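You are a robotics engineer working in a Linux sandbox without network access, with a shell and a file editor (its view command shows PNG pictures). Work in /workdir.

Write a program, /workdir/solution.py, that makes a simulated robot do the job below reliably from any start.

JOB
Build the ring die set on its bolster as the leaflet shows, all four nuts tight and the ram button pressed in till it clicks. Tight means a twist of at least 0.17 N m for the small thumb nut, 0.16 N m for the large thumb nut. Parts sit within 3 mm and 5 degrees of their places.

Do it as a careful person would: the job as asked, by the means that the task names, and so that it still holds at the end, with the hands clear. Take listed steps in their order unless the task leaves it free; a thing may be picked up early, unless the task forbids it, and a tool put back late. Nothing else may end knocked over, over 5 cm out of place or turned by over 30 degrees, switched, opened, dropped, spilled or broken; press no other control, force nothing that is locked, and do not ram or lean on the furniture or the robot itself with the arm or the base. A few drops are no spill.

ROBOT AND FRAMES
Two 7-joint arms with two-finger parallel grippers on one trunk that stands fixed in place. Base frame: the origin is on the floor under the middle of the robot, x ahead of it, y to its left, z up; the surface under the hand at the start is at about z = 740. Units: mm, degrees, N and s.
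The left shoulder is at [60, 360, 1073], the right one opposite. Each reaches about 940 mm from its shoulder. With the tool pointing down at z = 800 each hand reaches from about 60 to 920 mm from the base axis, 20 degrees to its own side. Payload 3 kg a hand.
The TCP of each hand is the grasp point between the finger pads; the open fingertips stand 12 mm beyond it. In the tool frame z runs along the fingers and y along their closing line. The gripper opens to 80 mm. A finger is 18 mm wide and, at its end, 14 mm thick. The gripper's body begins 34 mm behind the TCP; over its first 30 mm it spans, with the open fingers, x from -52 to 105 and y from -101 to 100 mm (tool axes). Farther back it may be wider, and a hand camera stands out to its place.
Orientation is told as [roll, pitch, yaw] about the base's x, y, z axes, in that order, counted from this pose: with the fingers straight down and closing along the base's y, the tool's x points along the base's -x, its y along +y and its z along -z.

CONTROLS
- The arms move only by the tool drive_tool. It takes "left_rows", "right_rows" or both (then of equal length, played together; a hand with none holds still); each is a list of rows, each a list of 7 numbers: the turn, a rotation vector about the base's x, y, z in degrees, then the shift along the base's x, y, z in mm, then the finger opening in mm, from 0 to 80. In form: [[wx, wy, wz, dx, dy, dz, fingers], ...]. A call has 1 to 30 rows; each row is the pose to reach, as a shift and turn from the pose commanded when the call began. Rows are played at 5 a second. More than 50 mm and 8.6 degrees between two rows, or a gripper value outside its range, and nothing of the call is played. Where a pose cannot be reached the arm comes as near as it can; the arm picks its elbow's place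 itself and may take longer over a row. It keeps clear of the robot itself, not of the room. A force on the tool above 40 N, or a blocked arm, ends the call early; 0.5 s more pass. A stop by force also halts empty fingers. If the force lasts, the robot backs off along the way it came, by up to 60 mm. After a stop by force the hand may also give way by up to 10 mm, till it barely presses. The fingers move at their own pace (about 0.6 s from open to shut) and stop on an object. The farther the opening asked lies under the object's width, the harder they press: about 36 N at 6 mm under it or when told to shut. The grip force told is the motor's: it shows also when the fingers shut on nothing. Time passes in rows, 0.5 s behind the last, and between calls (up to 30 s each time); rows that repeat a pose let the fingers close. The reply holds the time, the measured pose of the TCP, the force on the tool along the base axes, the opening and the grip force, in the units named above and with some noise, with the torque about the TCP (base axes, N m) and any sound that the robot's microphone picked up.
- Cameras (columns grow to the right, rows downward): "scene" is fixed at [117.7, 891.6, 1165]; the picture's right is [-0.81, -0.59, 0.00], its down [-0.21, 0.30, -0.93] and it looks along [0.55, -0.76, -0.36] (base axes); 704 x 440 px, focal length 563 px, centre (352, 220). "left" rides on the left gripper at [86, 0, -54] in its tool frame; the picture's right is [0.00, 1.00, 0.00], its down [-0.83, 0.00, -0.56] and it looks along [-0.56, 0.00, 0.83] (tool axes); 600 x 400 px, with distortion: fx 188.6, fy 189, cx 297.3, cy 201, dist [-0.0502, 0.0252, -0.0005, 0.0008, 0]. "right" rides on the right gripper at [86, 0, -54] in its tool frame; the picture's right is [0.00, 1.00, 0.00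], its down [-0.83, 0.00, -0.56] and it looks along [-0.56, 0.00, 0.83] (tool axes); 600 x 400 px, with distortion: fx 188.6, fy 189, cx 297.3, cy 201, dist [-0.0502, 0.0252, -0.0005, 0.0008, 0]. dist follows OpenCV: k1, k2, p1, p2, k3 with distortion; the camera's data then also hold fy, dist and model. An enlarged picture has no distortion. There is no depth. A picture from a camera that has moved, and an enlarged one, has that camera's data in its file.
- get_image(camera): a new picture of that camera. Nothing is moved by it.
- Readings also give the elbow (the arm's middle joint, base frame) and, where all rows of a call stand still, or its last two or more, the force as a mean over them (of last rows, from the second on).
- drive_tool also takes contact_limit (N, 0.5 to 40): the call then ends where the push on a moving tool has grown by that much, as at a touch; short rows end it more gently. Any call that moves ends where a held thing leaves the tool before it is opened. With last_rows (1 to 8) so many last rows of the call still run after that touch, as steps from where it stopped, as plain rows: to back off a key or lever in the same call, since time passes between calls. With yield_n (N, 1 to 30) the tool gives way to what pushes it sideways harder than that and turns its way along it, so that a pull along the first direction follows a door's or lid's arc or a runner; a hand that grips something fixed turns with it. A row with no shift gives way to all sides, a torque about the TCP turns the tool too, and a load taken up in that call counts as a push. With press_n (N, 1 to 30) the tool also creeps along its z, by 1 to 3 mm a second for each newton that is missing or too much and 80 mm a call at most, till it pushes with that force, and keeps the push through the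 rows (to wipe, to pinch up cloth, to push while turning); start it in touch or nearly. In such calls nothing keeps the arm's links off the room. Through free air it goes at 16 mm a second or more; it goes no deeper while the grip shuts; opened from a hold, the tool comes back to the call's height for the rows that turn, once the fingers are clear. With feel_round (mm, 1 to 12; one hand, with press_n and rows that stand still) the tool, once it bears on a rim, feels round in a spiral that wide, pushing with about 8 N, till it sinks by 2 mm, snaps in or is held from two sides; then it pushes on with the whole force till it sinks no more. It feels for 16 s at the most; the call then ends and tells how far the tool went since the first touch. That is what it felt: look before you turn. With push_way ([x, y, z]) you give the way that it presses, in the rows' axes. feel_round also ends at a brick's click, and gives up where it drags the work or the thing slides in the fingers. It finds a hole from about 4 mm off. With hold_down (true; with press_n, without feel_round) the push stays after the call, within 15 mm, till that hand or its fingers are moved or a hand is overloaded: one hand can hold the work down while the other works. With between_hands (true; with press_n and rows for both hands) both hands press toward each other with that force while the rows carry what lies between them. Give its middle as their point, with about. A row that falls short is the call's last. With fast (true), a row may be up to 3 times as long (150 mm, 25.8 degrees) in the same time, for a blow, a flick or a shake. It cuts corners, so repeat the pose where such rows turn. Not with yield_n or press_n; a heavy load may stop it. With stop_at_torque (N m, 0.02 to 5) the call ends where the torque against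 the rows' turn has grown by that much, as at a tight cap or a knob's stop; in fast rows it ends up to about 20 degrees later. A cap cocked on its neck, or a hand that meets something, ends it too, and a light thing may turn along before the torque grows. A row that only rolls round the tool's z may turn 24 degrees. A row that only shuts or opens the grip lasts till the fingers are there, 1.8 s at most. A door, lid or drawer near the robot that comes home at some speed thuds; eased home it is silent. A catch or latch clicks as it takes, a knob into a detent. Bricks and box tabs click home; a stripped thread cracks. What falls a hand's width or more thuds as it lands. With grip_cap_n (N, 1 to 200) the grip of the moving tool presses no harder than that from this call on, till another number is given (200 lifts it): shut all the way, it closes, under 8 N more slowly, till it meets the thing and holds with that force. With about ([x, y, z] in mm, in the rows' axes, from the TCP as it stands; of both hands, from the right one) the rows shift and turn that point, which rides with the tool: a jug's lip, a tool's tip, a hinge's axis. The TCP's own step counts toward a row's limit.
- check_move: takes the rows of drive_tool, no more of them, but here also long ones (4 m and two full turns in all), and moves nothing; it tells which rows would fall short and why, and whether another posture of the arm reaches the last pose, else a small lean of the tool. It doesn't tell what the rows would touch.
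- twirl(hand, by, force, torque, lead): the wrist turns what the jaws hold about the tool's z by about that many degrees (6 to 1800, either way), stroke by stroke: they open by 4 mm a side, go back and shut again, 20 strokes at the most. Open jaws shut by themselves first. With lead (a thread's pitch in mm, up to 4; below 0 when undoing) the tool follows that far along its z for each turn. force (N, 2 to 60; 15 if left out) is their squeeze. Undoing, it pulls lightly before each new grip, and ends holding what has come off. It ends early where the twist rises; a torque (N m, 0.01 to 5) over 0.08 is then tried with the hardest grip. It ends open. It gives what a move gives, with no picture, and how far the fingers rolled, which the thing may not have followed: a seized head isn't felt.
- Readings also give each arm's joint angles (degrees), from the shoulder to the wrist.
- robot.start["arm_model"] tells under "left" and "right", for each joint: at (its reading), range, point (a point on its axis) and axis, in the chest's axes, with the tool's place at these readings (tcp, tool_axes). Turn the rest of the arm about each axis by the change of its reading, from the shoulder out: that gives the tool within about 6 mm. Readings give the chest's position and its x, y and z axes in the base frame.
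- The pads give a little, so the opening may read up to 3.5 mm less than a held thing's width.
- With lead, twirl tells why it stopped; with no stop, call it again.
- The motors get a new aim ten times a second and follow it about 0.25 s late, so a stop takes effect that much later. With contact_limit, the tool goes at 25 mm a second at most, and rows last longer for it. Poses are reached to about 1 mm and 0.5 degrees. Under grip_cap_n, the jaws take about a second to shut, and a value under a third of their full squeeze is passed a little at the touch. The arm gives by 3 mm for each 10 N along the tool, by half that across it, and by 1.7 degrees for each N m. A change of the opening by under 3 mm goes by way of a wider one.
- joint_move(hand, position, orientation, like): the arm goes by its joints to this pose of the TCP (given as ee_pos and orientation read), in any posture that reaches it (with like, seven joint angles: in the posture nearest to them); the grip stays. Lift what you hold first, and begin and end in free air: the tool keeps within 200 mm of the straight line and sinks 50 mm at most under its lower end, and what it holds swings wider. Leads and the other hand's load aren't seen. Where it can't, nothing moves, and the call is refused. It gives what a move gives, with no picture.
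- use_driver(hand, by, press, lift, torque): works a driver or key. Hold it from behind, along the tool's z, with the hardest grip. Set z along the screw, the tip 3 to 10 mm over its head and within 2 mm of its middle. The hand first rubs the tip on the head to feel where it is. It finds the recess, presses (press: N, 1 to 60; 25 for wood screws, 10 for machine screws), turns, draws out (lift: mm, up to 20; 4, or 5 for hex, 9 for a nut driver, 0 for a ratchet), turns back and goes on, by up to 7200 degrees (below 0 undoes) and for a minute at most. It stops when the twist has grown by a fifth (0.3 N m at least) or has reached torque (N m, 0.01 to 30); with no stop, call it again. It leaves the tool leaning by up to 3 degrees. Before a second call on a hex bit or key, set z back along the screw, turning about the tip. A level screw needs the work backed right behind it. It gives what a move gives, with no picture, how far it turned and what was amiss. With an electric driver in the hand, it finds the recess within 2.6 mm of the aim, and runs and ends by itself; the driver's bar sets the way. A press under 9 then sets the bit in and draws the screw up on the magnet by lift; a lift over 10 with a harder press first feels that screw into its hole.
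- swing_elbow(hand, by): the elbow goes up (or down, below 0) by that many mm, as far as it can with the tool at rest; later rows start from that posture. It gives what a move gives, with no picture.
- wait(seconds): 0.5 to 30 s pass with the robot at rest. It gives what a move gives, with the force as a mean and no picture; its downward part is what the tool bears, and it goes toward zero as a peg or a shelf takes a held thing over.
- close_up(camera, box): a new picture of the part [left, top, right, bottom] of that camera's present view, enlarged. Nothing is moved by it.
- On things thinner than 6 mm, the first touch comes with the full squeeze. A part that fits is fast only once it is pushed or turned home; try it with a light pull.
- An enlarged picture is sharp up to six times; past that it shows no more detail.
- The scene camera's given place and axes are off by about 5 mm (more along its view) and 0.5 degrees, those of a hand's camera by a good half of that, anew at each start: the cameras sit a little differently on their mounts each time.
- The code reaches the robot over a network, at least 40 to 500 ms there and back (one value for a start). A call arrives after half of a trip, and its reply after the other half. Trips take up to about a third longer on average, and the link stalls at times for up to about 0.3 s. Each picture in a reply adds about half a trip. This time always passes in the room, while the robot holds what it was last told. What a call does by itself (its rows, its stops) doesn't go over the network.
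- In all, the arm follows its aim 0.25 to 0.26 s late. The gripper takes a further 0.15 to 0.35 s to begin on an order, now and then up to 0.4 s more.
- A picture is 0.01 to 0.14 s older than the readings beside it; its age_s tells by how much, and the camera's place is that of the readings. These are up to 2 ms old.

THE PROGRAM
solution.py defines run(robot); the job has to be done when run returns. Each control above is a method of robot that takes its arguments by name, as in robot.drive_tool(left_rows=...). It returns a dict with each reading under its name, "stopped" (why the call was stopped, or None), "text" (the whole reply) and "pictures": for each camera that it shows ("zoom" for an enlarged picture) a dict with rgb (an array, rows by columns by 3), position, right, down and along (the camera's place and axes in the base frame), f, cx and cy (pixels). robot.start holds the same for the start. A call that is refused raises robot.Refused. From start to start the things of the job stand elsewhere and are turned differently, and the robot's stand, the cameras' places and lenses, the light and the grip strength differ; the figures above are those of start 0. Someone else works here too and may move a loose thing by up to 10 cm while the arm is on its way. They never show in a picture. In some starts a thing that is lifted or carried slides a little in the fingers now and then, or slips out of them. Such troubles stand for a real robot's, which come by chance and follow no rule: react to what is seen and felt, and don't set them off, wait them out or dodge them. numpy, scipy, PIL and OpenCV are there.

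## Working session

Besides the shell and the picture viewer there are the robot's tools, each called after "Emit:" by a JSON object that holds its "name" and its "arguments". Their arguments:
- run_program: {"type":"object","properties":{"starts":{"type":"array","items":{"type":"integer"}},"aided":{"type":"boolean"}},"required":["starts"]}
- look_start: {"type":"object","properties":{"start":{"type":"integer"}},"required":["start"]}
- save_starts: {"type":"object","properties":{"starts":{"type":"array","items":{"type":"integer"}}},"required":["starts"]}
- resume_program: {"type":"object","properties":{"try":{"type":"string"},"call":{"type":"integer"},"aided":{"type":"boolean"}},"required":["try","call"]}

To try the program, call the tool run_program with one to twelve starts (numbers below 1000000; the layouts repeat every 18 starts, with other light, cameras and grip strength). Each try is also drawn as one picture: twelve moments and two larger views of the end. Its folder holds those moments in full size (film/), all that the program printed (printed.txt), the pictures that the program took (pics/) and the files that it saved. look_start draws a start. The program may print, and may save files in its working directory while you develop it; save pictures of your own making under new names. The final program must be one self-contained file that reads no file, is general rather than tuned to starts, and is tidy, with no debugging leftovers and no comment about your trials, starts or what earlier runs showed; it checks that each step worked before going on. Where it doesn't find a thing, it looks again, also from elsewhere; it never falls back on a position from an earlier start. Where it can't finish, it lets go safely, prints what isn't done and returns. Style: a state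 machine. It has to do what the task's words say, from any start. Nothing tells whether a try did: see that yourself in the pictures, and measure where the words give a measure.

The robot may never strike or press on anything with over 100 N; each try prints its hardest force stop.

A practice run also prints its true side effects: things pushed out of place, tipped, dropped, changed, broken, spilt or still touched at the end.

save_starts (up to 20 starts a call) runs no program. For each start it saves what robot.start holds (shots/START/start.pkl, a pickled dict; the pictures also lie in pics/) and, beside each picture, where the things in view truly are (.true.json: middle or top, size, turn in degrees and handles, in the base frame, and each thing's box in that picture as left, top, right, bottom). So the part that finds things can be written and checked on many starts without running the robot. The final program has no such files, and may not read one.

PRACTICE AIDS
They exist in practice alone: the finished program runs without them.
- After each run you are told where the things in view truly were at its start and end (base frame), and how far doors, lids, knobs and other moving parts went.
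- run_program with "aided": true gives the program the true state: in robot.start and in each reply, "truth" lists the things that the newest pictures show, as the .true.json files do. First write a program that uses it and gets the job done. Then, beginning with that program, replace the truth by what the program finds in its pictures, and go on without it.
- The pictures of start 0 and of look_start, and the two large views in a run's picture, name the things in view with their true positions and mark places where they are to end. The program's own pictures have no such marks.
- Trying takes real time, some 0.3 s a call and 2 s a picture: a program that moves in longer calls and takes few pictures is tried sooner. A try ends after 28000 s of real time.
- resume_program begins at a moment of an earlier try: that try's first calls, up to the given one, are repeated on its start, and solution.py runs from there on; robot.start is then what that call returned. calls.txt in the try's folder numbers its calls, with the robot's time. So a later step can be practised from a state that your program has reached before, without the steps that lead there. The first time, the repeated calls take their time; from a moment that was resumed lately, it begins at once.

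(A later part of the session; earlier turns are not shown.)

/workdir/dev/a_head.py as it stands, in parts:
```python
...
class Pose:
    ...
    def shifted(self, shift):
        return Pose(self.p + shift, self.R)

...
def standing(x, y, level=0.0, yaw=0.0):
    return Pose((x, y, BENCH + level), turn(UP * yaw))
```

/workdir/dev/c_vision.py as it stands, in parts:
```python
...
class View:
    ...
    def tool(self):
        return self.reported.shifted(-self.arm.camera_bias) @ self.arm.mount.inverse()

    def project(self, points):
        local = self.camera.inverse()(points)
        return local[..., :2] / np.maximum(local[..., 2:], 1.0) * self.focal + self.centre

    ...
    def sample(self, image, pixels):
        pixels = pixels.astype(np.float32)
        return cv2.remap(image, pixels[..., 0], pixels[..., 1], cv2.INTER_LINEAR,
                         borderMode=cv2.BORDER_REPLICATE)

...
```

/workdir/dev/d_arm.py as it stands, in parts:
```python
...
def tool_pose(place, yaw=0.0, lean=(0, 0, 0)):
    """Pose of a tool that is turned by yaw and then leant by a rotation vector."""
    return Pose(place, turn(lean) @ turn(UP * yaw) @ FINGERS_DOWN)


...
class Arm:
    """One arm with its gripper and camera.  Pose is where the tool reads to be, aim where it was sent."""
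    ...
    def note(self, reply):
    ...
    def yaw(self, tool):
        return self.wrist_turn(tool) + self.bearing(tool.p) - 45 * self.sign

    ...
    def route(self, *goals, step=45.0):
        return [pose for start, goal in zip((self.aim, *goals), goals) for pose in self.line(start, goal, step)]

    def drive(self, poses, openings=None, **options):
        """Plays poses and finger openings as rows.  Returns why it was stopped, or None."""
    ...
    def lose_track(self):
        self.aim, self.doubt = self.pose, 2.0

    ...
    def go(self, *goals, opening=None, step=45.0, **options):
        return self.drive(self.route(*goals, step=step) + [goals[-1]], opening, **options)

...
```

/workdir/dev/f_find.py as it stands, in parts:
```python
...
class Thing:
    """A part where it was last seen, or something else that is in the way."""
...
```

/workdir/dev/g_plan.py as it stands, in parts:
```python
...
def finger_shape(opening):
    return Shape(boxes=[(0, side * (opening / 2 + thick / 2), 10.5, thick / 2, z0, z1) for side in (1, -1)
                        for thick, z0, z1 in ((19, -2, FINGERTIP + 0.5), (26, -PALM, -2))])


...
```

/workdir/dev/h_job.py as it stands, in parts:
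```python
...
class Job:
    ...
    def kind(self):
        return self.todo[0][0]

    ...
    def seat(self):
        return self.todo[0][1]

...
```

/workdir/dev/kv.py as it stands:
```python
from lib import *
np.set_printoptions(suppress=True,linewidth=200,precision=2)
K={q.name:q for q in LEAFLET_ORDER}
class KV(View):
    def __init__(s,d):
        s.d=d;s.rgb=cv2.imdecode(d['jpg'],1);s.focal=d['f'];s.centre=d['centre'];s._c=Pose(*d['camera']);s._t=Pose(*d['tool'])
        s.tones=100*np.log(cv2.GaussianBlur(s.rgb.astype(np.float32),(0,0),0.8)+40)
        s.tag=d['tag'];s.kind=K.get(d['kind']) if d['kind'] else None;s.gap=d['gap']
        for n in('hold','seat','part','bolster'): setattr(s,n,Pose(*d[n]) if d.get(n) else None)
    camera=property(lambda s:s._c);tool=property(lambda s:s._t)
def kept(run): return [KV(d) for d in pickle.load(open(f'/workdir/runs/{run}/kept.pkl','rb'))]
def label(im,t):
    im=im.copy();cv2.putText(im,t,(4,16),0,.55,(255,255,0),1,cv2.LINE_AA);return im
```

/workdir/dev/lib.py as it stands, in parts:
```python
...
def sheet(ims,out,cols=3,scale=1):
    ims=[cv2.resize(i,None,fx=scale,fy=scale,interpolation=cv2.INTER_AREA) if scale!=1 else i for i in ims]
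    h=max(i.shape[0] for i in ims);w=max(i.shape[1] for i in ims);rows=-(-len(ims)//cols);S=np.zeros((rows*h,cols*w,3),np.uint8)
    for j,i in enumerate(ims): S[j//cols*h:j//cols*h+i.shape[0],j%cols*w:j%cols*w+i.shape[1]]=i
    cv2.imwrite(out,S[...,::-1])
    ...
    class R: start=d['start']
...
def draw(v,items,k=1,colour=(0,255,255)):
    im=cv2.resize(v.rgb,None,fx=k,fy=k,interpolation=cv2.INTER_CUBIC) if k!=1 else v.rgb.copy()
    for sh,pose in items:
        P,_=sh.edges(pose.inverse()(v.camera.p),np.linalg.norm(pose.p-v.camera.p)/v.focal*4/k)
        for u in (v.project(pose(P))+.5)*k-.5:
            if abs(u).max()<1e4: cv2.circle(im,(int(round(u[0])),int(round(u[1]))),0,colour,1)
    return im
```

Emit:
{"name": "resume_program", "arguments": {"try": "013_start1", "call": 126}}

```text
start 1: the program ran to its end; ended at 295 s after 20 calls; force stops 1, the hardest at 40 N; side effects: none; picture: runs/014_start1/film.png
truly, at the start (base frame, mm): core rod middle [465.0, -46.0, 779.0], turned 11.0 degrees; pressure pad middle [487.0, 7.0, 745.0], turned -92.0 degrees; lower punch middle [486.0, 94.0, 765.0], turned 149.0 degrees; clamp strap middle [676.0, 238.0, 744.0], turned -125.0 degrees; die spring middle [555.0, -170.0, 761.0], turned -16.0 degrees; guide bush middle [788.0, -168.0, 748.0], turned 67.0 degrees; stop collar middle [732.0, 36.0, 757.0], turned 44.0 degrees; die spring middle [678.0, -53.0, 761.0], turned 95.0 degrees; guide bush middle [405.0, -155.0, 748.0], turned 66.0 degrees; stop collar middle [425.0, 89.0, 757.0], turned -8.0 degrees; die plate middle [506.0, 235.0, 746.0], turned -16.0 degrees; ring die middle [684.0, -167.0, 752.0], turned 50.0 degrees; top plate middle [464.0, 492.0, 745.0], turned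 -73.0 degrees; upper punch middle [667.0, -103.0, 764.0], turned -2.0 degrees; ram button middle [622.0, -275.0, 771.0], turned -166.0 degrees; small thumb nut middle [779.0, -274.0, 748.0], turned -147.0 degrees
truly, at the end (base frame, mm): core rod middle [616.0, 85.0, 791.0], turned 47.0 degrees; pressure pad middle [615.0, 85.0, 765.0], turned -106.0 degrees; lower punch middle [615.0, 85.0, 795.0], turned 149.0 degrees; clamp strap middle [616.0, 84.0, 782.0], turned -90.0 degrees; die spring middle [555.0, -170.0, 761.0], turned -16.0 degrees; guide bush middle [788.0, -168.0, 748.0], turned 67.0 degrees; stop collar middle [732.0, 36.0, 757.0], turned 44.0 degrees; die spring middle [678.0, -53.0, 761.0], turned 95.0 degrees; guide bush middle [405.0, -155.0, 748.0], turned 66.0 degrees; stop collar middle [425.0, 89.0, 757.0], turned -8.0 degrees; die plate middle [506.0, 235.0, 746.0], turned -16.0 degrees; ring die middle [684.0, -167.0, 752.0], turned 50.0 degrees; top plate middle [464.0, 492.0, 745.0], turned -73.0 degrees; upper punch middle [667.0, -103.0, 764.0], turned -2.0 degrees; ram button middle [622.0, -275.0, 771.0], turned -166.0 degrees; small thumb nut middle [779.0, -274.0, 748.0], turned -147.0 degrees
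ged by as much as was asked; the commanded pose now lies on the row's line, as far along as the tool got 
rest t 253.1 [661.7, 83.2, 817.9] [0.1, 0.2, 0.2] F [0.3, 0.8, 0.0] M [0.05, 0.02, -0.02] gap 24.0  
twirl12 t 258.3 [661.5, 83.1, 818.0] [0.1, 0.2, -12.1] F [-0.1, -0.1, 0.0] M [0.0, 0.0, -0.01] gap 38.5  
0.6, -0.4]
right_mean force: [0.07, -0.02, -0.12]
right_moment: [0.0, -0.02, 0.0]
right_finger_gap: 80.1
right_finger_force: 0.0
right_joint angles: [3.4, -31.4, -20.5, 148.3, -11.7, 61.7, -8.8]
right_elbow: [-37.8, -399.1, 1382.5]
chest position: [0.1, -0.1, 1072.9]
chest axes: [[1.0, 0.0, 0.0], [0.0, 1.0, 0.0], [0.0, 0.0, 1.0]]
stops so far: 1, the hardest at 40 N
fingers rolled: 12.0
strokes: 1
mid t 259.9 [661.8, 83.7, 818.3] [0.2, 0.2, 0.1] F [0.8, 0.8, 1.0] M [0.03, -0.01, 0.0] gap 32.4  
probe t 264.0 [662.3, 83.6, 819.0] [-0.2, 0.5, 18.5] F [-0.1, -0.2, 0.2] M [0.01, 0.04, -0.03] gap 32.2 stopped in row 17 (left hand): the torque grew by the amount asked; the commanded pose is now the measured one 
mid t 265.1 [661.8, 83.9, 819.0] [-0.1, 0.5, -0.1] F [-0.4, -0.2, -0.4] M [-0.01, 0.01, 0.0] gap 32.2  
probe t 269.4 [662.8, 84.0, 818.8] [0.0, 0.5, -19.7] F [0.4, -0.2, -1.0] M [-0.02, 0.01, 0.0] gap 32.2 stopped in row 18 (left hand): the torque grew by the amount asked; the commanded pose is now the measured one 
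mid t 270.6 [661.8, 84.1, 819.1] [-0.1, 0.4, -0.2] F [0.0, -0.4, -0.7] M [0.03, 0.0, 0.05] gap 32.2  
up t 272.1 [662.9, 83.8, 918.6] [0.0, 0.5, -0.3] F [-0.2, 0.2, 0.2] M [0.03, 0.01, -0.02] gap 32.2  
turn t 274.1 [662.7, 84.2, 919.5] [0.0, 0.4, -90.5] F [0.1, 0.8, 0.1] M [-0.01, 0.05, -0.02] gap 29.4  
down t 278.8 [660.3, 84.9, 818.2] [0.0, 0.5, -90.2] F [0.3, 0.0, -0.1] M [0.01, 0.0, -0.02] gap 29.4  
mid t 280.8 [661.1, 84.6, 818.6] [0.0, 0.5, -90.2] F [-0.3, 0.6, -0.2] M [-0.03, -0.01, 0.01] gap 29.4  
probe t 285.8 [662.2, 87.6, 818.9] [0.0, 0.3, -59.3] F [-0.2, 0.5, 0.3] M [0.01, -0.01, -0.05] gap 29.4 stopped in row 22 (left hand): the torque grew by the amount asked; the commanded pose is now the measured one 
mid t 287.7 [662.0, 87.8, 819.1] [0.1, 0.4, -89.9] F [-0.6, -0.3, 0.7] M [0.0, 0.0, 0.02] gap 29.4  
probe t 292.8 [661.2, 85.9, 818.9] [-0.2, 0.3, -120.6] F [0.0, -0.1, 0.0] M [0.02, 0.02, -0.04] gap 29.4 stopped in row 22 (left hand): the torque grew by the amount asked; the commanded pose is now the measured one 
mid t 294.7 [661.0, 85.2, 819.3] [-0.2, 0.0, -90.1] F [0.3, 0.7, 0.7] M [0.08, -0.02, 0.03] gap 29.4
```

```bash
cd /workdir; head -c 900 runs/014_start1/printed.txt; ls runs/014_start1/pics; cd dev; cat > /tmp/a.py <<'EOF'
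from kv import *
import glob
fs=sorted(glob.glob('/workdir/runs/014_start1/pics/*.png'));print(fs)
ims=[cv2.imread(f)[...,::-1] for f in fs if 'zoom' in f or 'scene' in f][-3:]
V=kept('013_start0')
t=[v for v in V if v.tag=='turning']
ims+=[label(draw(v,[(v.kind.shape,standing(*v.seat.p[:2],l))]),str(l)) for v,l in ((t[0],61),(t[2],51),(t[-1],47.7))]
sheet(ims,'/workdir/pics/m.png',3,0.8)
EOF
./r /tmp/a.py
```

```text
start t 248.6 [661.6, 87.0, 827.7] [0.0, 0.2, 0.2] F [-0.3, 0.3, -0.1] M [0.01, 0.0, -0.01] gap 24.0  
over t 250.0 [661.1, 84.6, 824.7] [0.0, 0.2, 0.2] F [-0.3, -0.2, 0.3] M [0.02, 0.01, -0.01] gap 24.0  
down t 251.8 [661.6, 83.2, 817.8] [0.1, 0.2, 0.2] F [-1.2, -1.0, -0.4] M [-0.02, 0.0, 0.03] gap 24.0 stopped in row 5 (left hand): the force on the tool changed by as much as was asked; the commanded pose now lies on the row's line, as far along as the tool got 
rest t 253.1 [661.7, 83.2, 817.9] [0.1, 0.2, 0.2] F [0.3, 0.8, 0.0] M [0.05, 0.02, -0.02] gap 24.0  
twirl12 t 258.3 [661.5, 83.1, 818.0] [0.1, 0.2, -12.1] F [-0.1, -0.1, 0.0] M [0.0, 0.0, -0.01] gap 38.5  
0.6, -0.4]
right_mean force: [0.07, -0.02, -0.12]
right_moment: [0.0, -0.02, 0.0]
right_finger_gap: 80.1
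right_finger_force: 0.0
right_joint angles: [3.4, -31.4, -20.5, 148.3, -11.7, 61.7, -8.8]
right_elbow: [-37.8, -399.1, 155_zoom.json
155_zoom.png
170_zoom.json
170_zoom.png
173_scene.json
173_scene.png
176_scene.json
176_scene.png
['/workdir/runs/014_start1/pics/155_zoom.png', '/workdir/runs/014_start1/pics/170_zoom.png', '/workdir/runs/014_start1/pics/173_scene.png', '/workdir/runs/014_start1/pics/176_scene.png']
```

View /workdir/pics/m.png

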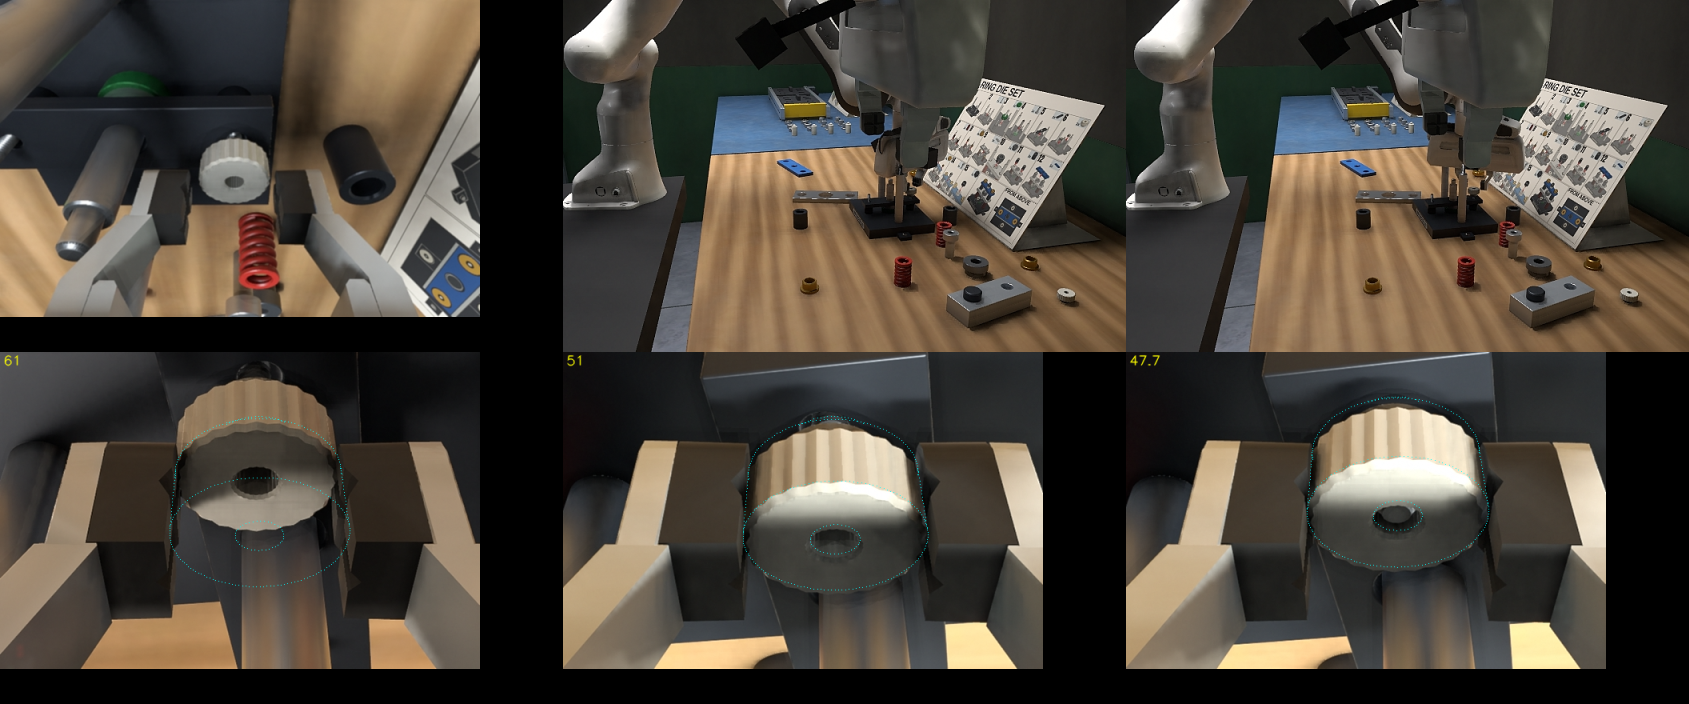

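```bash
cd /workdir && cat dev/a_head.py dev/b_shape.py dev/c_vision.py dev/d_arm.py > solution.py && cat >> solution.py <<'EOF'
def run(robot):
    a=Arm.__new__(Arm);a.robot=robot;a.side='left';a.sign=1;a.shoulder=np.array([60,360,1073.]);a.note(robot.start);a.aim=a.pose;a.doubt=1;a.opening=0
    def show(tag): print(tag,a.reply['time'],(a.pose.p-[661.4,85.1,757]).round(1),round(a.yaw(a.pose),1),'F',a.force.round(1),'M',a.moment[2],a.gap,(a.reply['stopped'] or '')[:110])
    at=lambda level,yaw: tool_pose((661.4,85.1,757+level),yaw)
    a.go(at(66,0).shifted([.45,-.25,0]),step=3);show('over')
    a.drive(a.route(at(50,0).shifted([.45,-.25,0]),step=3),contact_limit=6);show('down')
    a.drive([a.aim]*3,press_n=8,feel_round=2);a.lose_track();show('felt');print(a.reply['text'][-200:] if not a.reply['stopped'] else a.reply['stopped'])
    level=51.5;H=13
    a.drive([at(level,0)]*2,30);a.drive([at(level,H/2),at(level,H)]);show('ready')
    for batch in range(20):
        P,O=[],[]
        for s in range(5):
            level=max(46,level-2*H/360)
            P+=[at(level,H),at(level,0),at(level,-H),at(level,-H),at(level,0),at(level,H)];O+=[0,0,0,30,30,30]
        st=a.drive(P,O,stop_at_torque=0.1);show(f'b{batch} {level:.1f}')
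        if st and level<48: break
        if st: a.drive([a.aim],30);a.drive([at(level,0),at(level,H)])
    for stroke in range(5):
        a.drive([a.aim],30);a.drive([at(46,0),at(46,H),at(46,H)],[30,30,0])
        out=[]
        for y in np.arange(H-3,-H-1,-3):
            a.drive([at(46,y)]*2);out.append((round(a.yaw(a.pose),1).item(),a.moment[2]))
            if 'crack' in a.reply['text']: print('CRACK')
            if abs(a.moment[2])>0.55: break
        print(out)
        if abs(a.moment[2])>0.55: break
    print(a.reply['text'][-150:])
    a.drive([a.aim],30);a.go(at(110,0))
EOF
```

```text
(no output)
```

Emit:
{"name": "resume_program", "arguments": {"try": "013_start1", "call": 126}}

```text
start 1: the program crashed; ended at 367 s after 21 calls; force stops 0; side effects: none; picture: runs/015_start1/film.png
truly, at the start (base frame, mm): core rod middle [465.0, -46.0, 779.0], turned 11.0 degrees; pressure pad middle [487.0, 7.0, 745.0], turned -92.0 degrees; lower punch middle [486.0, 94.0, 765.0], turned 149.0 degrees; clamp strap middle [676.0, 238.0, 744.0], turned -125.0 degrees; die spring middle [555.0, -170.0, 761.0], turned -16.0 degrees; guide bush middle [788.0, -168.0, 748.0], turned 67.0 degrees; stop collar middle [732.0, 36.0, 757.0], turned 44.0 degrees; die spring middle [678.0, -53.0, 761.0], turned 95.0 degrees; guide bush middle [405.0, -155.0, 748.0], turned 66.0 degrees; stop collar middle [425.0, 89.0, 757.0], turned -8.0 degrees; die plate middle [506.0, 235.0, 746.0], turned -16.0 degrees; ring die middle [684.0, -167.0, 752.0], turned 50.0 degrees; top plate middle [464.0, 492.0, 745.0], turned -73.0 degrees; upper punch middle [667.0, -103.0, 764.0], turned -2.0 degrees; ram button middle [622.0, -275.0, 771.0], turned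 -166.0 degrees; small thumb nut middle [779.0, -274.0, 748.0], turned -147.0 degrees
truly, at the end (base frame, mm): core rod middle [616.0, 85.0, 791.0], turned 47.0 degrees; pressure pad middle [615.0, 85.0, 765.0], turned -106.0 degrees; lower punch middle [615.0, 85.0, 795.0], turned 149.0 degrees; clamp strap middle [616.0, 84.0, 782.0], turned -90.0 degrees; die spring middle [555.0, -170.0, 761.0], turned -16.0 degrees; guide bush middle [788.0, -168.0, 748.0], turned 67.0 degrees; stop collar middle [732.0, 36.0, 757.0], turned 44.0 degrees; die spring middle [678.0, -53.0, 761.0], turned 95.0 degrees; guide bush middle [405.0, -155.0, 748.0], turned 66.0 degrees; stop collar middle [425.0, 89.0, 757.0], turned -8.0 degrees; die plate middle [506.0, 235.0, 746.0], turned -16.0 degrees; ring die middle [684.0, -167.0, 752.0], turned 50.0 degrees; top plate middle [464.0, 492.0, 745.0], turned -73.0 degrees; upper punch middle [667.0, -103.0, 764.0], turned -2.0 degrees; ram button middle [622.0, -275.0, 771.0], turned -166.0 degrees; small thumb nut middle [779.0, -274.0, 748.0], turned -147.0 degrees
over 250.0 [ 0.6 -1.6 65.9] 0.2 F [-0.3 -1.4 -0.3] M 0.01 23.7 
down 251.7 [ 0.  -1.2 60.5] 0.2 F [-0.5  0.6  0.1] M 0.02 23.7 stopped in row 5 (left hand): the force on the tool changed by as much as was asked; the commanded pose now li
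felt 255.0 [-0.6 -0.2 51.5] -0.3 F [-2.2  1.3  5.4] M 0.01 23.7 stopped in row 3 (left hand): it sank and bears again, or is held from two sides; the commanded pose is now th
stopped in row 3 (left hand): it sank and bears again, or is held from two sides; the commanded pose is now the measured one
ready 257.8 [ 0.3 -0.7 51.8] 13.4 F [ 0.6 -0.4  0.3] M -0.01 29.8 
b0 51.1 269.9 [ 0.6  1.1 50.8] 13.3 F [ 0.7  0.3 -0.2] M -0.01 29.9 
b1 50.8 282.5 [ 1.2 -0.3 50.9] 13.3 F [ 0.1 -0.1  0.2] M -0.03 30.3 
b2 50.4 294.0 [-0.6  0.  49.6] 13.1 F [ 0.6  0.6 -0.3] M 0.02 29.5 
b3 50.1 306.5 [-0.4  0.6 49.8] 13.4 F [-0.4 -0.2 -0.3] M 0.01 29.9 
b4 49.7 308.6 [-0.6 -0.3 49.9] -13.3 F [ 0.3 -0.2 -0.4] M 0.02 29.5 stopped in row 4 (left hand): the torque grew by the amount asked; the commanded pose is now the measured one
b5 49.3 322.4 [ 0.  -0.2 48.1] 13.1 F [-0.6 -0.8 -0.4] M -0.04 30.1 
b6 49.0 330.4 [ 0.1 -0.3 49.6] 13.0 F [ 0.3  0.1 -0.3] M 0.0 23.6 stopped in row 19 (left hand): the torque grew by the amount asked; the commanded pose is now the measured one
b7 48.6 344.8 [ 0.  -0.3 48.7] 13.1 F [-0.6 -0.3  0.3] M 0.07 29.7 
b8 48.2 357.3 [-1.1  0.1 48.7] 13.1 F [0.1 0.4 0. ] M -0.03 29.6 
b9 47.9 366.2 [ 0.3 -0.7 47.9] -13.3 F [0.  0.  0.2] M 0.05 29.6 stopped in row 22 (left hand): the torque grew by the amount asked; the commanded pose is now the measured one
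Traceback (most recent call last):
  File "solution.py", line 552, in run
    a.drive([a.aim],30);a.drive([at(46,0),at(46,H),at(46,H)],[30,30,0])
                        ~~~~~~~^^^^^^^^^^^^^^^^^^^^^^^^^^^^^^^^^^^^^^^^
  File "solution.py", line 486, in drive
    self.note(self.robot.drive_tool(**{self.side + "_rows": rows}, **options))
              ~~~~~~~~~~~~~~~~~~~~~^^^^^^^^^^^^^^^^^^^^^^^^^^^^^^^^^^^^^^^^^^
Refused: row 1 steps farther than a row can; nothing moved
```

```bash
cd /workdir; head -12 runs/015_start1/printed.txt
```

```text
over 250.0 [ 0.6 -1.6 65.9] 0.2 F [-0.3 -1.4 -0.3] M 0.01 23.7 
down 251.7 [ 0.  -1.2 60.5] 0.2 F [-0.5  0.6  0.1] M 0.02 23.7 stopped in row 5 (left hand): the force on the tool changed by as much as was asked; the commanded pose now li
felt 255.0 [-0.6 -0.2 51.5] -0.3 F [-2.2  1.3  5.4] M 0.01 23.7 stopped in row 3 (left hand): it sank and bears again, or is held from two sides; the commanded pose is now th
stopped in row 3 (left hand): it sank and bears again, or is held from two sides; the commanded pose is now the measured one
ready 257.8 [ 0.3 -0.7 51.8] 13.4 F [ 0.6 -0.4  0.3] M -0.01 29.8 
b0 51.1 269.9 [ 0.6  1.1 50.8] 13.3 F [ 0.7  0.3 -0.2] M -0.01 29.9 
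b1 50.8 282.5 [ 1.2 -0.3 50.9] 13.3 F [ 0.1 -0.1  0.2] M -0.03 30.3 
b2 50.4 294.0 [-0.6  0.  49.6] 13.1 F [ 0.6  0.6 -0.3] M 0.02 29.5 
b3 50.1 306.5 [-0.4  0.6 49.8] 13.4 F [-0.4 -0.2 -0.3] M 0.01 29.9 
b4 49.7 308.6 [-0.6 -0.3 49.9] -13.3 F [ 0.3 -0.2 -0.4] M 0.02 29.5 stopped in row 4 (left hand): the torque grew by the amount asked; the commanded pose is now the measured one
b5 49.3 322.4 [ 0.  -0.2 48.1] 13.1 F [-0.6 -0.8 -0.4] M -0.04 30.1 
b6 49.0 330.4 [ 0.1 -0.3 49.6] 13.0 F [ 0.3  0.1 -0.3] M 0.0 23.6 stopped in row 19 (left hand): the torque grew by the amount asked; the commanded pose is now the measured one
```

```bash
cd /workdir && tail -4 runs/015_start1/calls.txt; wc -l runs/015_start1/calls.txt; cat dev/a_head.py dev/b_shape.py dev/c_vision.py dev/d_arm.py > solution.py && cat >> solution.py <<'EOF'
def run(robot):
    a=Arm.__new__(Arm);a.robot=robot;a.side='left';a.sign=1;a.shoulder=np.array([60,360,1073.]);a.note(robot.start);a.aim=a.pose;a.doubt=1;a.opening=30
    def show(tag): print(tag,a.reply['time'],(a.pose.p-[661.4,85.1,757]).round(1),round(a.yaw(a.pose),1),'M',a.moment[2],a.gap,(a.reply['stopped'] or '')[:60])
    at=lambda level,yaw: tool_pose((661.4,85.1,757+level),yaw)
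    level=47.9;H=13
    a.drive([at(level,0),at(level,H)]);show('ready')
    for batch in range(9):
        P,O=[],[]
        for s in range(5):
            level=max(46,level-2*H/360)
            P+=[at(level,H),at(level,0),at(level,-H),at(level,-H),at(level,0),at(level,H)];O+=[0,0,0,30,30,30]
        st=a.drive(P,O,stop_at_torque=0.15);show(f'b{batch} {level:.1f}')
        if st and level<46.8: break
        if st: a.drive([a.aim],30);a.drive([at(level,0),at(level,H)])
    for stroke in range(6):
        a.drive([a.aim],30);a.drive([at(46,0),at(46,H),at(46,H)],[30,30,0])
        out=[]
        for y in np.arange(H-3,-H-1,-3):
            a.drive([at(46,y)]*2);out.append((round(a.yaw(a.pose),1).item(),a.moment[2].item()))
            if 'crack' in a.reply['text']: print('CRACK')
            if abs(a.moment[2])>0.6: break
        print(out)
        if abs(a.moment[2])>0.6: break
    print(a.reply['text'][-60:])
    a.drive([a.aim],30);a.go(at(110,0))
EOF
```

```text
143 344.8 s drive_tool
144 357.3 s drive_tool
145 366.2 s drive_tool
146 367.1 s drive_tool
146 runs/015_start1/calls.txt
```

Emit:
{"name": "resume_program", "arguments": {"try": "015_start1", "call": 146}}

```text
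start 1: the program crashed; ended at 340 s after 1 calls; force stops 1, the hardest at 52 N; side effects: ds small1 is still touched; picture: runs/016_start1/film.png
truly, at the start (base frame, mm): core rod middle [465.0, -46.0, 779.0], turned 11.0 degrees; pressure pad middle [487.0, 7.0, 745.0], turned -92.0 degrees; lower punch middle [486.0, 94.0, 765.0], turned 149.0 degrees; clamp strap middle [676.0, 238.0, 744.0], turned -125.0 degrees; die spring middle [555.0, -170.0, 761.0], turned -16.0 degrees; guide bush middle [788.0, -168.0, 748.0], turned 67.0 degrees; stop collar middle [732.0, 36.0, 757.0], turned 44.0 degrees; die spring middle [678.0, -53.0, 761.0], turned 95.0 degrees; guide bush middle [405.0, -155.0, 748.0], turned 66.0 degrees; stop collar middle [425.0, 89.0, 757.0], turned -8.0 degrees; die plate middle [506.0, 235.0, 746.0], turned -16.0 degrees; ring die middle [684.0, -167.0, 752.0], turned 50.0 degrees; top plate middle [464.0, 492.0, 745.0], turned -73.0 degrees; upper punch middle [667.0, -103.0, 764.0], turned -2.0 degrees; ram button middle [622.0, -275.0, 771.0], turned -166.0 degrees; small thumb nut middle [779.0, -274.0, 748.0], turned -147.0 degrees
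truly, at the end (base frame, mm): core rod middle [616.0, 85.0, 791.0], turned 47.0 degrees; pressure pad middle [615.0, 85.0, 765.0], turned -106.0 degrees; lower punch middle [615.0, 85.0, 795.0], turned 149.0 degrees; clamp strap middle [616.0, 84.0, 782.0], turned -90.0 degrees; die spring middle [555.0, -170.0, 761.0], turned -16.0 degrees; guide bush middle [788.0, -168.0, 748.0], turned 67.0 degrees; stop collar middle [732.0, 36.0, 757.0], turned 44.0 degrees; die spring middle [678.0, -53.0, 761.0], turned 95.0 degrees; guide bush middle [405.0, -155.0, 748.0], turned 66.0 degrees; stop collar middle [425.0, 89.0, 757.0], turned -8.0 degrees; die plate middle [506.0, 235.0, 746.0], turned -16.0 degrees; ring die middle [684.0, -167.0, 752.0], turned 50.0 degrees; top plate middle [464.0, 492.0, 745.0], turned -73.0 degrees; upper punch middle [667.0, -103.0, 764.0], turned -2.0 degrees; ram button middle [622.0, -275.0, 771.0], turned -166.0 degrees; small thumb nut middle [779.0, -274.0, 748.0], turned -147.0 degrees
Traceback (most recent call last):
  File "solution.py", line 539, in run
    a.drive([at(level,0),at(level,H)]);show('ready')
    ~~~~~~~^^^^^^^^^^^^^^^^^^^^^^^^^^^
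  File "solution.py", line 486, in drive
    self.note(self.robot.drive_tool(**{self.side + "_rows": rows}, **options))
              ~~~~~~~~~~~~~~~~~~~~~^^^^^^^^^^^^^^^^^^^^^^^^^^^^^^^^^^^^^^^^^^
Refused: row 1 steps farther than a row can; nothing moved
```

```bash
cd /workdir && grep -l "check_move\|fall short\|reach" runs/0*/printed.txt | head; grep -h -m3 -i "short" runs/00[2-9]*/printed.txt runs/010*/printed.txt | cut -c1-400 | head -8; cat dev/a_head.py dev/b_shape.py dev/c_vision.py dev/d_arm.py > solution.py && cat >> solution.py <<'EOF'
def run(robot):
    a=Arm.__new__(Arm);a.robot=robot;a.side='left';a.sign=1;a.shoulder=np.array([60,360,1073.]);a.note(robot.start);a.aim=a.pose;a.doubt=1;a.opening=0
    def show(tag): print(tag,a.reply['time'],(a.pose.p-[661.4,85.1,757]).round(1),round(a.yaw(a.pose),1),'M',a.moment[2],a.gap,a.reply['left_finger_force'],(a.reply['stopped'] or '')[:60])
    at=lambda level,yaw: tool_pose((661.4,85.1,757+level),yaw)
    for rows in ([[0,0,0,0,0,100,0]],[[0,0,0,0,0,100,0],[0,0,0,500,0,100,0]],[[0,0,0,0,0,100,0],[0,70,0,0,0,100,0]]):
        r=robot.check_move(left_rows=rows);print({k:v for k,v in r.items() if not k.startswith(('left','right','chest','text'))},r['text'][:400])
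    a.go(at(66,0).shifted([.45,-.25,0]),step=3)
    a.drive(a.route(at(50,0).shifted([.45,-.25,0]),step=3),contact_limit=6)
    a.drive([a.aim]*3,press_n=8,feel_round=2);a.lose_track();show('felt')
    level=51.5;H=14
    a.drive([at(level,0)]*2,30);a.drive([at(level,H/2),at(level,H)]);show('ready')
    for batch in range(17):
        P,O=[],[]
        for s in range(5):
            level=max(46,level-2*H/360)
            P+=[at(level,H),at(level,0),at(level,-H),at(level,-H),at(level,0),at(level,H)];O+=[22,22,22,29,29,29]
        a.drive(P[:-3],O[:-3]);show(f'b{batch} {level:.1f}');m=a.moment[2]
        if 'crack' in a.reply['text']: print('CRACK')
        a.drive(P[-3:],O[-3:])
        if abs(m)>0.1: break
    for stroke in range(4):
        a.drive([at(46,H),at(46,H)],[30,0])
        out=[]
        for y in np.arange(H-2,-H-1,-2):
            a.drive([at(46,y)]*2);out.append((round(a.yaw(a.pose),1).item(),a.moment[2].item()))
            if 'crack' in a.reply['text']: print('CRACK')
            if abs(a.moment[2])>0.7: break
        print(out)
        if abs(a.moment[2])>0.7: break
        a.drive([a.aim],30);a.drive([at(46,0),at(46,H)])
    a.drive([a.aim],30);a.go(at(110,0))
EOF
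```

```text
runs/006_start0/printed.txt
left hand would fall short: row 2 (row 2: the arm is stretched; short by 278.0 mm and 0.0 degrees; no clear posture reaches the last pose from here)
```

Emit:
{"name": "resume_program", "arguments": {"try": "013_start1", "call": 126}}

```text
start 1: the program ran to its end; ended at 550 s after 110 calls; force stops 0; side effects: none; picture: runs/017_start1/film.png
truly, at the start (base frame, mm): core rod middle [465.0, -46.0, 779.0], turned 11.0 degrees; pressure pad middle [487.0, 7.0, 745.0], turned -92.0 degrees; lower punch middle [486.0, 94.0, 765.0], turned 149.0 degrees; clamp strap middle [676.0, 238.0, 744.0], turned -125.0 degrees; die spring middle [555.0, -170.0, 761.0], turned -16.0 degrees; guide bush middle [788.0, -168.0, 748.0], turned 67.0 degrees; stop collar middle [732.0, 36.0, 757.0], turned 44.0 degrees; die spring middle [678.0, -53.0, 761.0], turned 95.0 degrees; guide bush middle [405.0, -155.0, 748.0], turned 66.0 degrees; stop collar middle [425.0, 89.0, 757.0], turned -8.0 degrees; die plate middle [506.0, 235.0, 746.0], turned -16.0 degrees; ring die middle [684.0, -167.0, 752.0], turned 50.0 degrees; top plate middle [464.0, 492.0, 745.0], turned -73.0 degrees; upper punch middle [667.0, -103.0, 764.0], turned -2.0 degrees; ram button middle [622.0, -275.0, 771.0], turned -166.0 degrees; small thumb nut middle [779.0, -274.0, 748.0], turned -147.0 degrees
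truly, at the end (base frame, mm): core rod middle [616.0, 85.0, 791.0], turned 47.0 degrees; pressure pad middle [615.0, 85.0, 765.0], turned -106.0 degrees; lower punch middle [615.0, 85.0, 795.0], turned 149.0 degrees; clamp strap middle [616.0, 84.0, 782.0], turned -90.0 degrees; die spring middle [555.0, -170.0, 761.0], turned -16.0 degrees; guide bush middle [788.0, -168.0, 748.0], turned 67.0 degrees; stop collar middle [732.0, 36.0, 757.0], turned 44.0 degrees; die spring middle [678.0, -53.0, 761.0], turned 95.0 degrees; guide bush middle [405.0, -155.0, 748.0], turned 66.0 degrees; stop collar middle [425.0, 89.0, 757.0], turned -8.0 degrees; die plate middle [506.0, 235.0, 746.0], turned -16.0 degrees; ring die middle [684.0, -167.0, 752.0], turned 50.0 degrees; top plate middle [464.0, 492.0, 745.0], turned -73.0 degrees; upper punch middle [667.0, -103.0, 764.0], turned -2.0 degrees; ram button middle [622.0, -275.0, 771.0], turned -166.0 degrees; small thumb nut middle [779.0, -274.0, 748.0], turned -147.0 degrees
{'stopped': None, 'every row is in reach': '', 'pictures': {}} every row is in reach
{'stopped': None, 'pictures': {}} left hand would fall short: row 2 (row 2: the arm is stretched; short by 349.0 mm and 0.0 degrees; no clear posture reaches the last pose from here)
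{'stopped': None, 'pictures': {}} left hand would fall short: row 2 (row 2: the arm is stretched; short by 0.0 mm and 29.0 degrees; no clear posture reaches the last pose from here)
felt 255.8 [-0.6 -0.2 51.5] -0.3 M 0.02 23.7 38.7 stopped in row 3 (left hand): it sank and bears again, or is
ready 258.6 [ 0.  -0.6 51.8] 14.6 M 0.0 29.8 0.1 
b0 51.1 268.5 [ 0.3 -0.5 50.7] -14.0 M -0.02 24.5 15.2 
b1 50.7 281.4 [ 0.8 -0.8 50.7] -14.2 M -0.03 23.8 14.3 
b2 50.3 294.4 [-0.3 -0.4 50.2] -14.3 M -0.01 24.2 15.1 
b3 49.9 306.3 [-0.6 -0.3 50.1] -13.9 M -0.04 24.2 18.0 
b4 49.6 320.2 [-0.2 -0.3 49.6] -14.0 M -0.01 24.3 14.8 
b5 49.2 332.8 [-0.3 -0.3 49.2] -14.1 M 0.01 23.9 14.9 
b6 48.8 345.7 [-0.6 -0.3 48.7] -14.2 M -0.02 24.1 18.3 
b7 48.4 358.9 [-0.1 -0.4 48.8] -14.3 M -0.03 23.8 14.8 
b8 48.0 371.7 [ 0.4 -0.6 48.3] -14.5 M 0.0 23.9 14.7 
b9 47.6 384.8 [ 0.5 -0.6 47.8] -14.1 M 0.0 24.3 18.9 
b10 47.2 398.5 [-0.8 -0.1 48.4] -14.2 M 0.0 23.9 11.7 
b11 46.8 411.2 [ 0.2 -0.4 46.9] -14.1 M 0.03 23.8 14.3 
b12 46.4 424.6 [-0.3 -0.4 46.6] -14.5 M -0.01 24.5 18.4 
b13 46.1 437.4 [-0.2 -0.2 46.3] -14.1 M 0.02 23.7 11.4 
b14 46.0 450.3 [ 0.2 -0.3 46.4] -14.1 M 0.0 24.2 15.1 
b15 46.0 463.8 [ 0.4 -0.6 45.5] -14.0 M 0.16 23.9 14.3 
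[(12.2, 0.22), (10.4, 0.05), (8.2, 0.1), (6.3, 0.15), (4.4, 0.17), (2.2, 0.36), (0.3, 0.29), (-1.5, 0.46), (-3.8, 0.22), (-5.4, 0.26), (-7.7, 0.24), (-9.9, 0.31), (-11.8, 0.27), (-13.8, 0.2)]
[(12.4, 0.31), (10.3, 0.26), (8.3, 0.2), (6.0, 0.15), (3.9, 0.04), (1.6, 0.04), (0.1, 0.03), (-1.8, 0.08), (-3.9, 0.28), (-5.7, 0.27), (-7.5, 0.3), (-9.6, 0.33), (-11.7, 0.34), (-13.9, 0.27)]
[(12.0, 0.25), (10.1, 0.3), (8.2, 0.16), (6.1, 0.17), (4.2, 0.19), (1.9, 0.16), (-0.3, 0.18), (-2.4, -0.04), (-3.8, 0.01), (-5.9, 0.15), (-7.6, 0.23), (-9.7, 0.26), (-11.5, 0.47), (-13.8, 0.36)]
[(12.4, 0.24), (10.1, 0.37), (8.4, 0.23), (6.4, 0.15), (3.8, 0.13), (2.2, 0.16), (-0.1, 0.12), (-2.1, 0.09), (-4.4, 0.07), (-6.1, 0.15), (-7.9, 0.1), (-9.6, 0.15), (-11.9, 0.16), (-13.6, 0.54)]
```

```bash
cd /workdir; head -12 runs/017_start1/printed.txt | cut -c1-600
```

```text
{'stopped': None, 'every row is in reach': '', 'pictures': {}} every row is in reach
{'stopped': None, 'pictures': {}} left hand would fall short: row 2 (row 2: the arm is stretched; short by 349.0 mm and 0.0 degrees; no clear posture reaches the last pose from here)
{'stopped': None, 'pictures': {}} left hand would fall short: row 2 (row 2: the arm is stretched; short by 0.0 mm and 29.0 degrees; no clear posture reaches the last pose from here)
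felt 255.8 [-0.6 -0.2 51.5] -0.3 M 0.02 23.7 38.7 stopped in row 3 (left hand): it sank and bears again, or is
ready 258.6 [ 0.  -0.6 51.8] 14.6 M 0.0 29.8 0.1 
b0 51.1 268.5 [ 0.3 -0.5 50.7] -14.0 M -0.02 24.5 15.2 
b1 50.7 281.4 [ 0.8 -0.8 50.7] -14.2 M -0.03 23.8 14.3 
b2 50.3 294.4 [-0.3 -0.4 50.2] -14.3 M -0.01 24.2 15.1 
b3 49.9 306.3 [-0.6 -0.3 50.1] -13.9 M -0.04 24.2 18.0 
b4 49.6 320.2 [-0.2 -0.3 49.6] -14.0 M -0.01 24.3 14.8 
b5 49.2 332.8 [-0.3 -0.3 49.2] -14.1 M 0.01 23.9 14.9 
b6 48.8 345.7 [-0.6 -0.3 48.7] -14.2 M -0.02 24.1 18.3 
```

```bash
cd /workdir/dev && cat > /tmp/a.py <<'EOF'
from kv import *
V=kept('013_start0')+kept('013_start1')+kept('013_start3')
ims=[]
for kind in LEAFLET_ORDER:
    if kind.shape.boxes: continue
    G=[(V[i-1],v) for i,v in enumerate(V) if v.tag=='gripped' and v.kind is kind]
    if kind is LARGE_NUT: G=G[:1]
    if not G: continue
    rs=np.arange(2.5,kind.shape.radius+1.5,.1);zs=np.arange(-1.5,kind.shape.height+2,.1) if kind.shape.height<30 else np.r_[np.arange(-1.5,10,.1),np.arange(kind.shape.height-4,kind.shape.height+2,.1)]
    tot=0
    for h,v in G:
        P=v.tool@v.hold;P.p[2]=740
        P,s=fit([v],kind.shape,standing(*P.p[:2]),[*np.abs(v.tool.R[:2,1])*0+1,0,0,0,0],[Thing(finger_shape(v.gap),v.tool)])
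        # keep only the correction along the closing line
        P0=standing(*(v.tool@v.hold).p[:2]);y=v.tool.R[:,1];P=P0.shifted(y*((P.p-P0.p)@y))
        g=cv2.GaussianBlur(v.tones,(0,0),.6);gx,gy=cv2.Sobel(g,-1,1,0,scale=1/8),cv2.Sobel(g,-1,0,1,scale=1/8)
        a=np.linspace(0,2*np.pi,72,endpoint=False);M=np.zeros((len(zs),len(rs)))
        for i,z in enumerate(zs):
            pts=np.stack([rs[:,None]*np.cos(a),rs[:,None]*np.sin(a),np.full((len(rs),72),z)],-1)
            u=v.project(P(pts));t=np.roll(u,-1,1)-np.roll(u,1,1);t/=np.linalg.norm(t,axis=-1,keepdims=True)
            sx,sy=v.sample(gx,u),v.sample(gy,u)
            ac=np.linalg.norm(sx*t[...,1:]-sy*t[...,:1],axis=-1);al=np.linalg.norm(sx*t[...,:1]+sy*t[...,1:],axis=-1)
            M[i]=((ac**2-al**2)/(ac**2+al**2+4)).mean(1)
        tot=tot+M/len(G)
    pk=np.argwhere((tot==ndimage.maximum_filter(tot,7))&(tot>.15));pk=sorted(pk,key=lambda p:-tot[tuple(p)])[:9]
    print(kind.name,len(G),[(round(rs[j],1).item(),round(zs[i],1).item(),round(tot[i,j],2).item()) for i,j in pk])
    im=cv2.applyColorMap(np.uint8(np.clip(tot[::-1]/.6,0,1)*255),cv2.COLORMAP_INFERNO)[...,::-1]
    ims.append(label(cv2.resize(im,None,fx=1.5,fy=1.5),kind.name))
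sheet(ims,'/workdir/pics/m.png',5)
EOF
./r /tmp/a.py
```

```text
core rod 3 [(3.5, 79.3, 0.78), (11.3, 7.2, 0.63), (10.4, 8.2, 0.59), (4.8, 78.0, 0.54), (2.6, 76.2, 0.47), (4.6, 80.2, 0.4), (5.0, 9.9, 0.35), (11.7, 1.7, 0.33), (11.1, 0.0, 0.32)]
pressure pad 4 [(17.0, 9.9, 0.78), (16.4, 10.3, 0.71), (7.1, 10.4, 0.61), (5.6, 8.8, 0.59), (16.8, 0.6, 0.46), (16.3, 0.0, 0.42), (3.7, 10.1, 0.42), (17.7, 2.3, 0.36), (17.8, 3.2, 0.33)]
lower punch 3 [(5.6, 50.6, 0.82), (7.2, 50.7, 0.73), (6.4, 51.2, 0.65), (7.7, 49.9, 0.64), (15.1, 8.0, 0.62), (3.4, 51.9, 0.61), (4.9, 51.9, 0.41), (7.9, 8.5, 0.39), (7.9, 9.1, 0.38)]
small thumb nut 5 [(11.5, 15.8, 0.55), (12.4, 15.0, 0.53), (3.3, 15.3, 0.46), (3.8, 15.8, 0.38), (12.5, 6.7, 0.38), (10.3, 3.4, 0.37), (11.3, 5.6, 0.37), (11.1, 4.6, 0.37), (10.9, 4.0, 0.36)]
die spring 5 [(8.6, 41.3, 0.77), (9.7, 42.2, 0.75), (13.5, 42.2, 0.72), (14.0, 41.8, 0.69), (11.4, 43.6, 0.58), (15.1, 41.0, 0.57), (14.0, 0.8, 0.51), (13.8, 0.3, 0.51), (13.0, 38.5, 0.51)]
guide bush 4 [(8.6, 17.1, 0.75), (9.2, 17.8, 0.71), (9.2, 16.6, 0.68), (9.9, 17.3, 0.66), (11.4, 15.6, 0.66), (6.8, 18.2, 0.58), (7.5, 18.8, 0.53), (9.5, 4.5, 0.49), (10.4, 4.0, 0.43)]
ring die 2 [(21.0, 23.4, 0.89), (20.1, 24.1, 0.79), (9.7, 24.2, 0.67), (8.4, 23.1, 0.58), (20.9, 12.4, 0.41), (6.3, 24.3, 0.41), (22.2, 14.2, 0.38), (8.8, 24.9, 0.38), (7.8, 25.4, 0.37)]
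stop collar 4 [(8.4, 34.1, 0.92), (9.8, 35.2, 0.82), (14.5, 35.2, 0.79), (15.0, 34.7, 0.77), (11.9, 36.9, 0.57), (15.1, 0.7, 0.49), (13.3, 33.1, 0.45), (13.0, 36.2, 0.45), (6.4, 35.4, 0.4)]
large thumb nut 1 [(4.3, 15.0, 0.81), (4.8, 15.5, 0.74), (14.9, 15.5, 0.68), (15.9, 14.8, 0.67), (15.6, 16.1, 0.47), (16.0, 16.5, 0.46), (2.5, 16.2, 0.46), (13.8, 2.5, 0.42), (14.9, 2.2, 0.41)]
```

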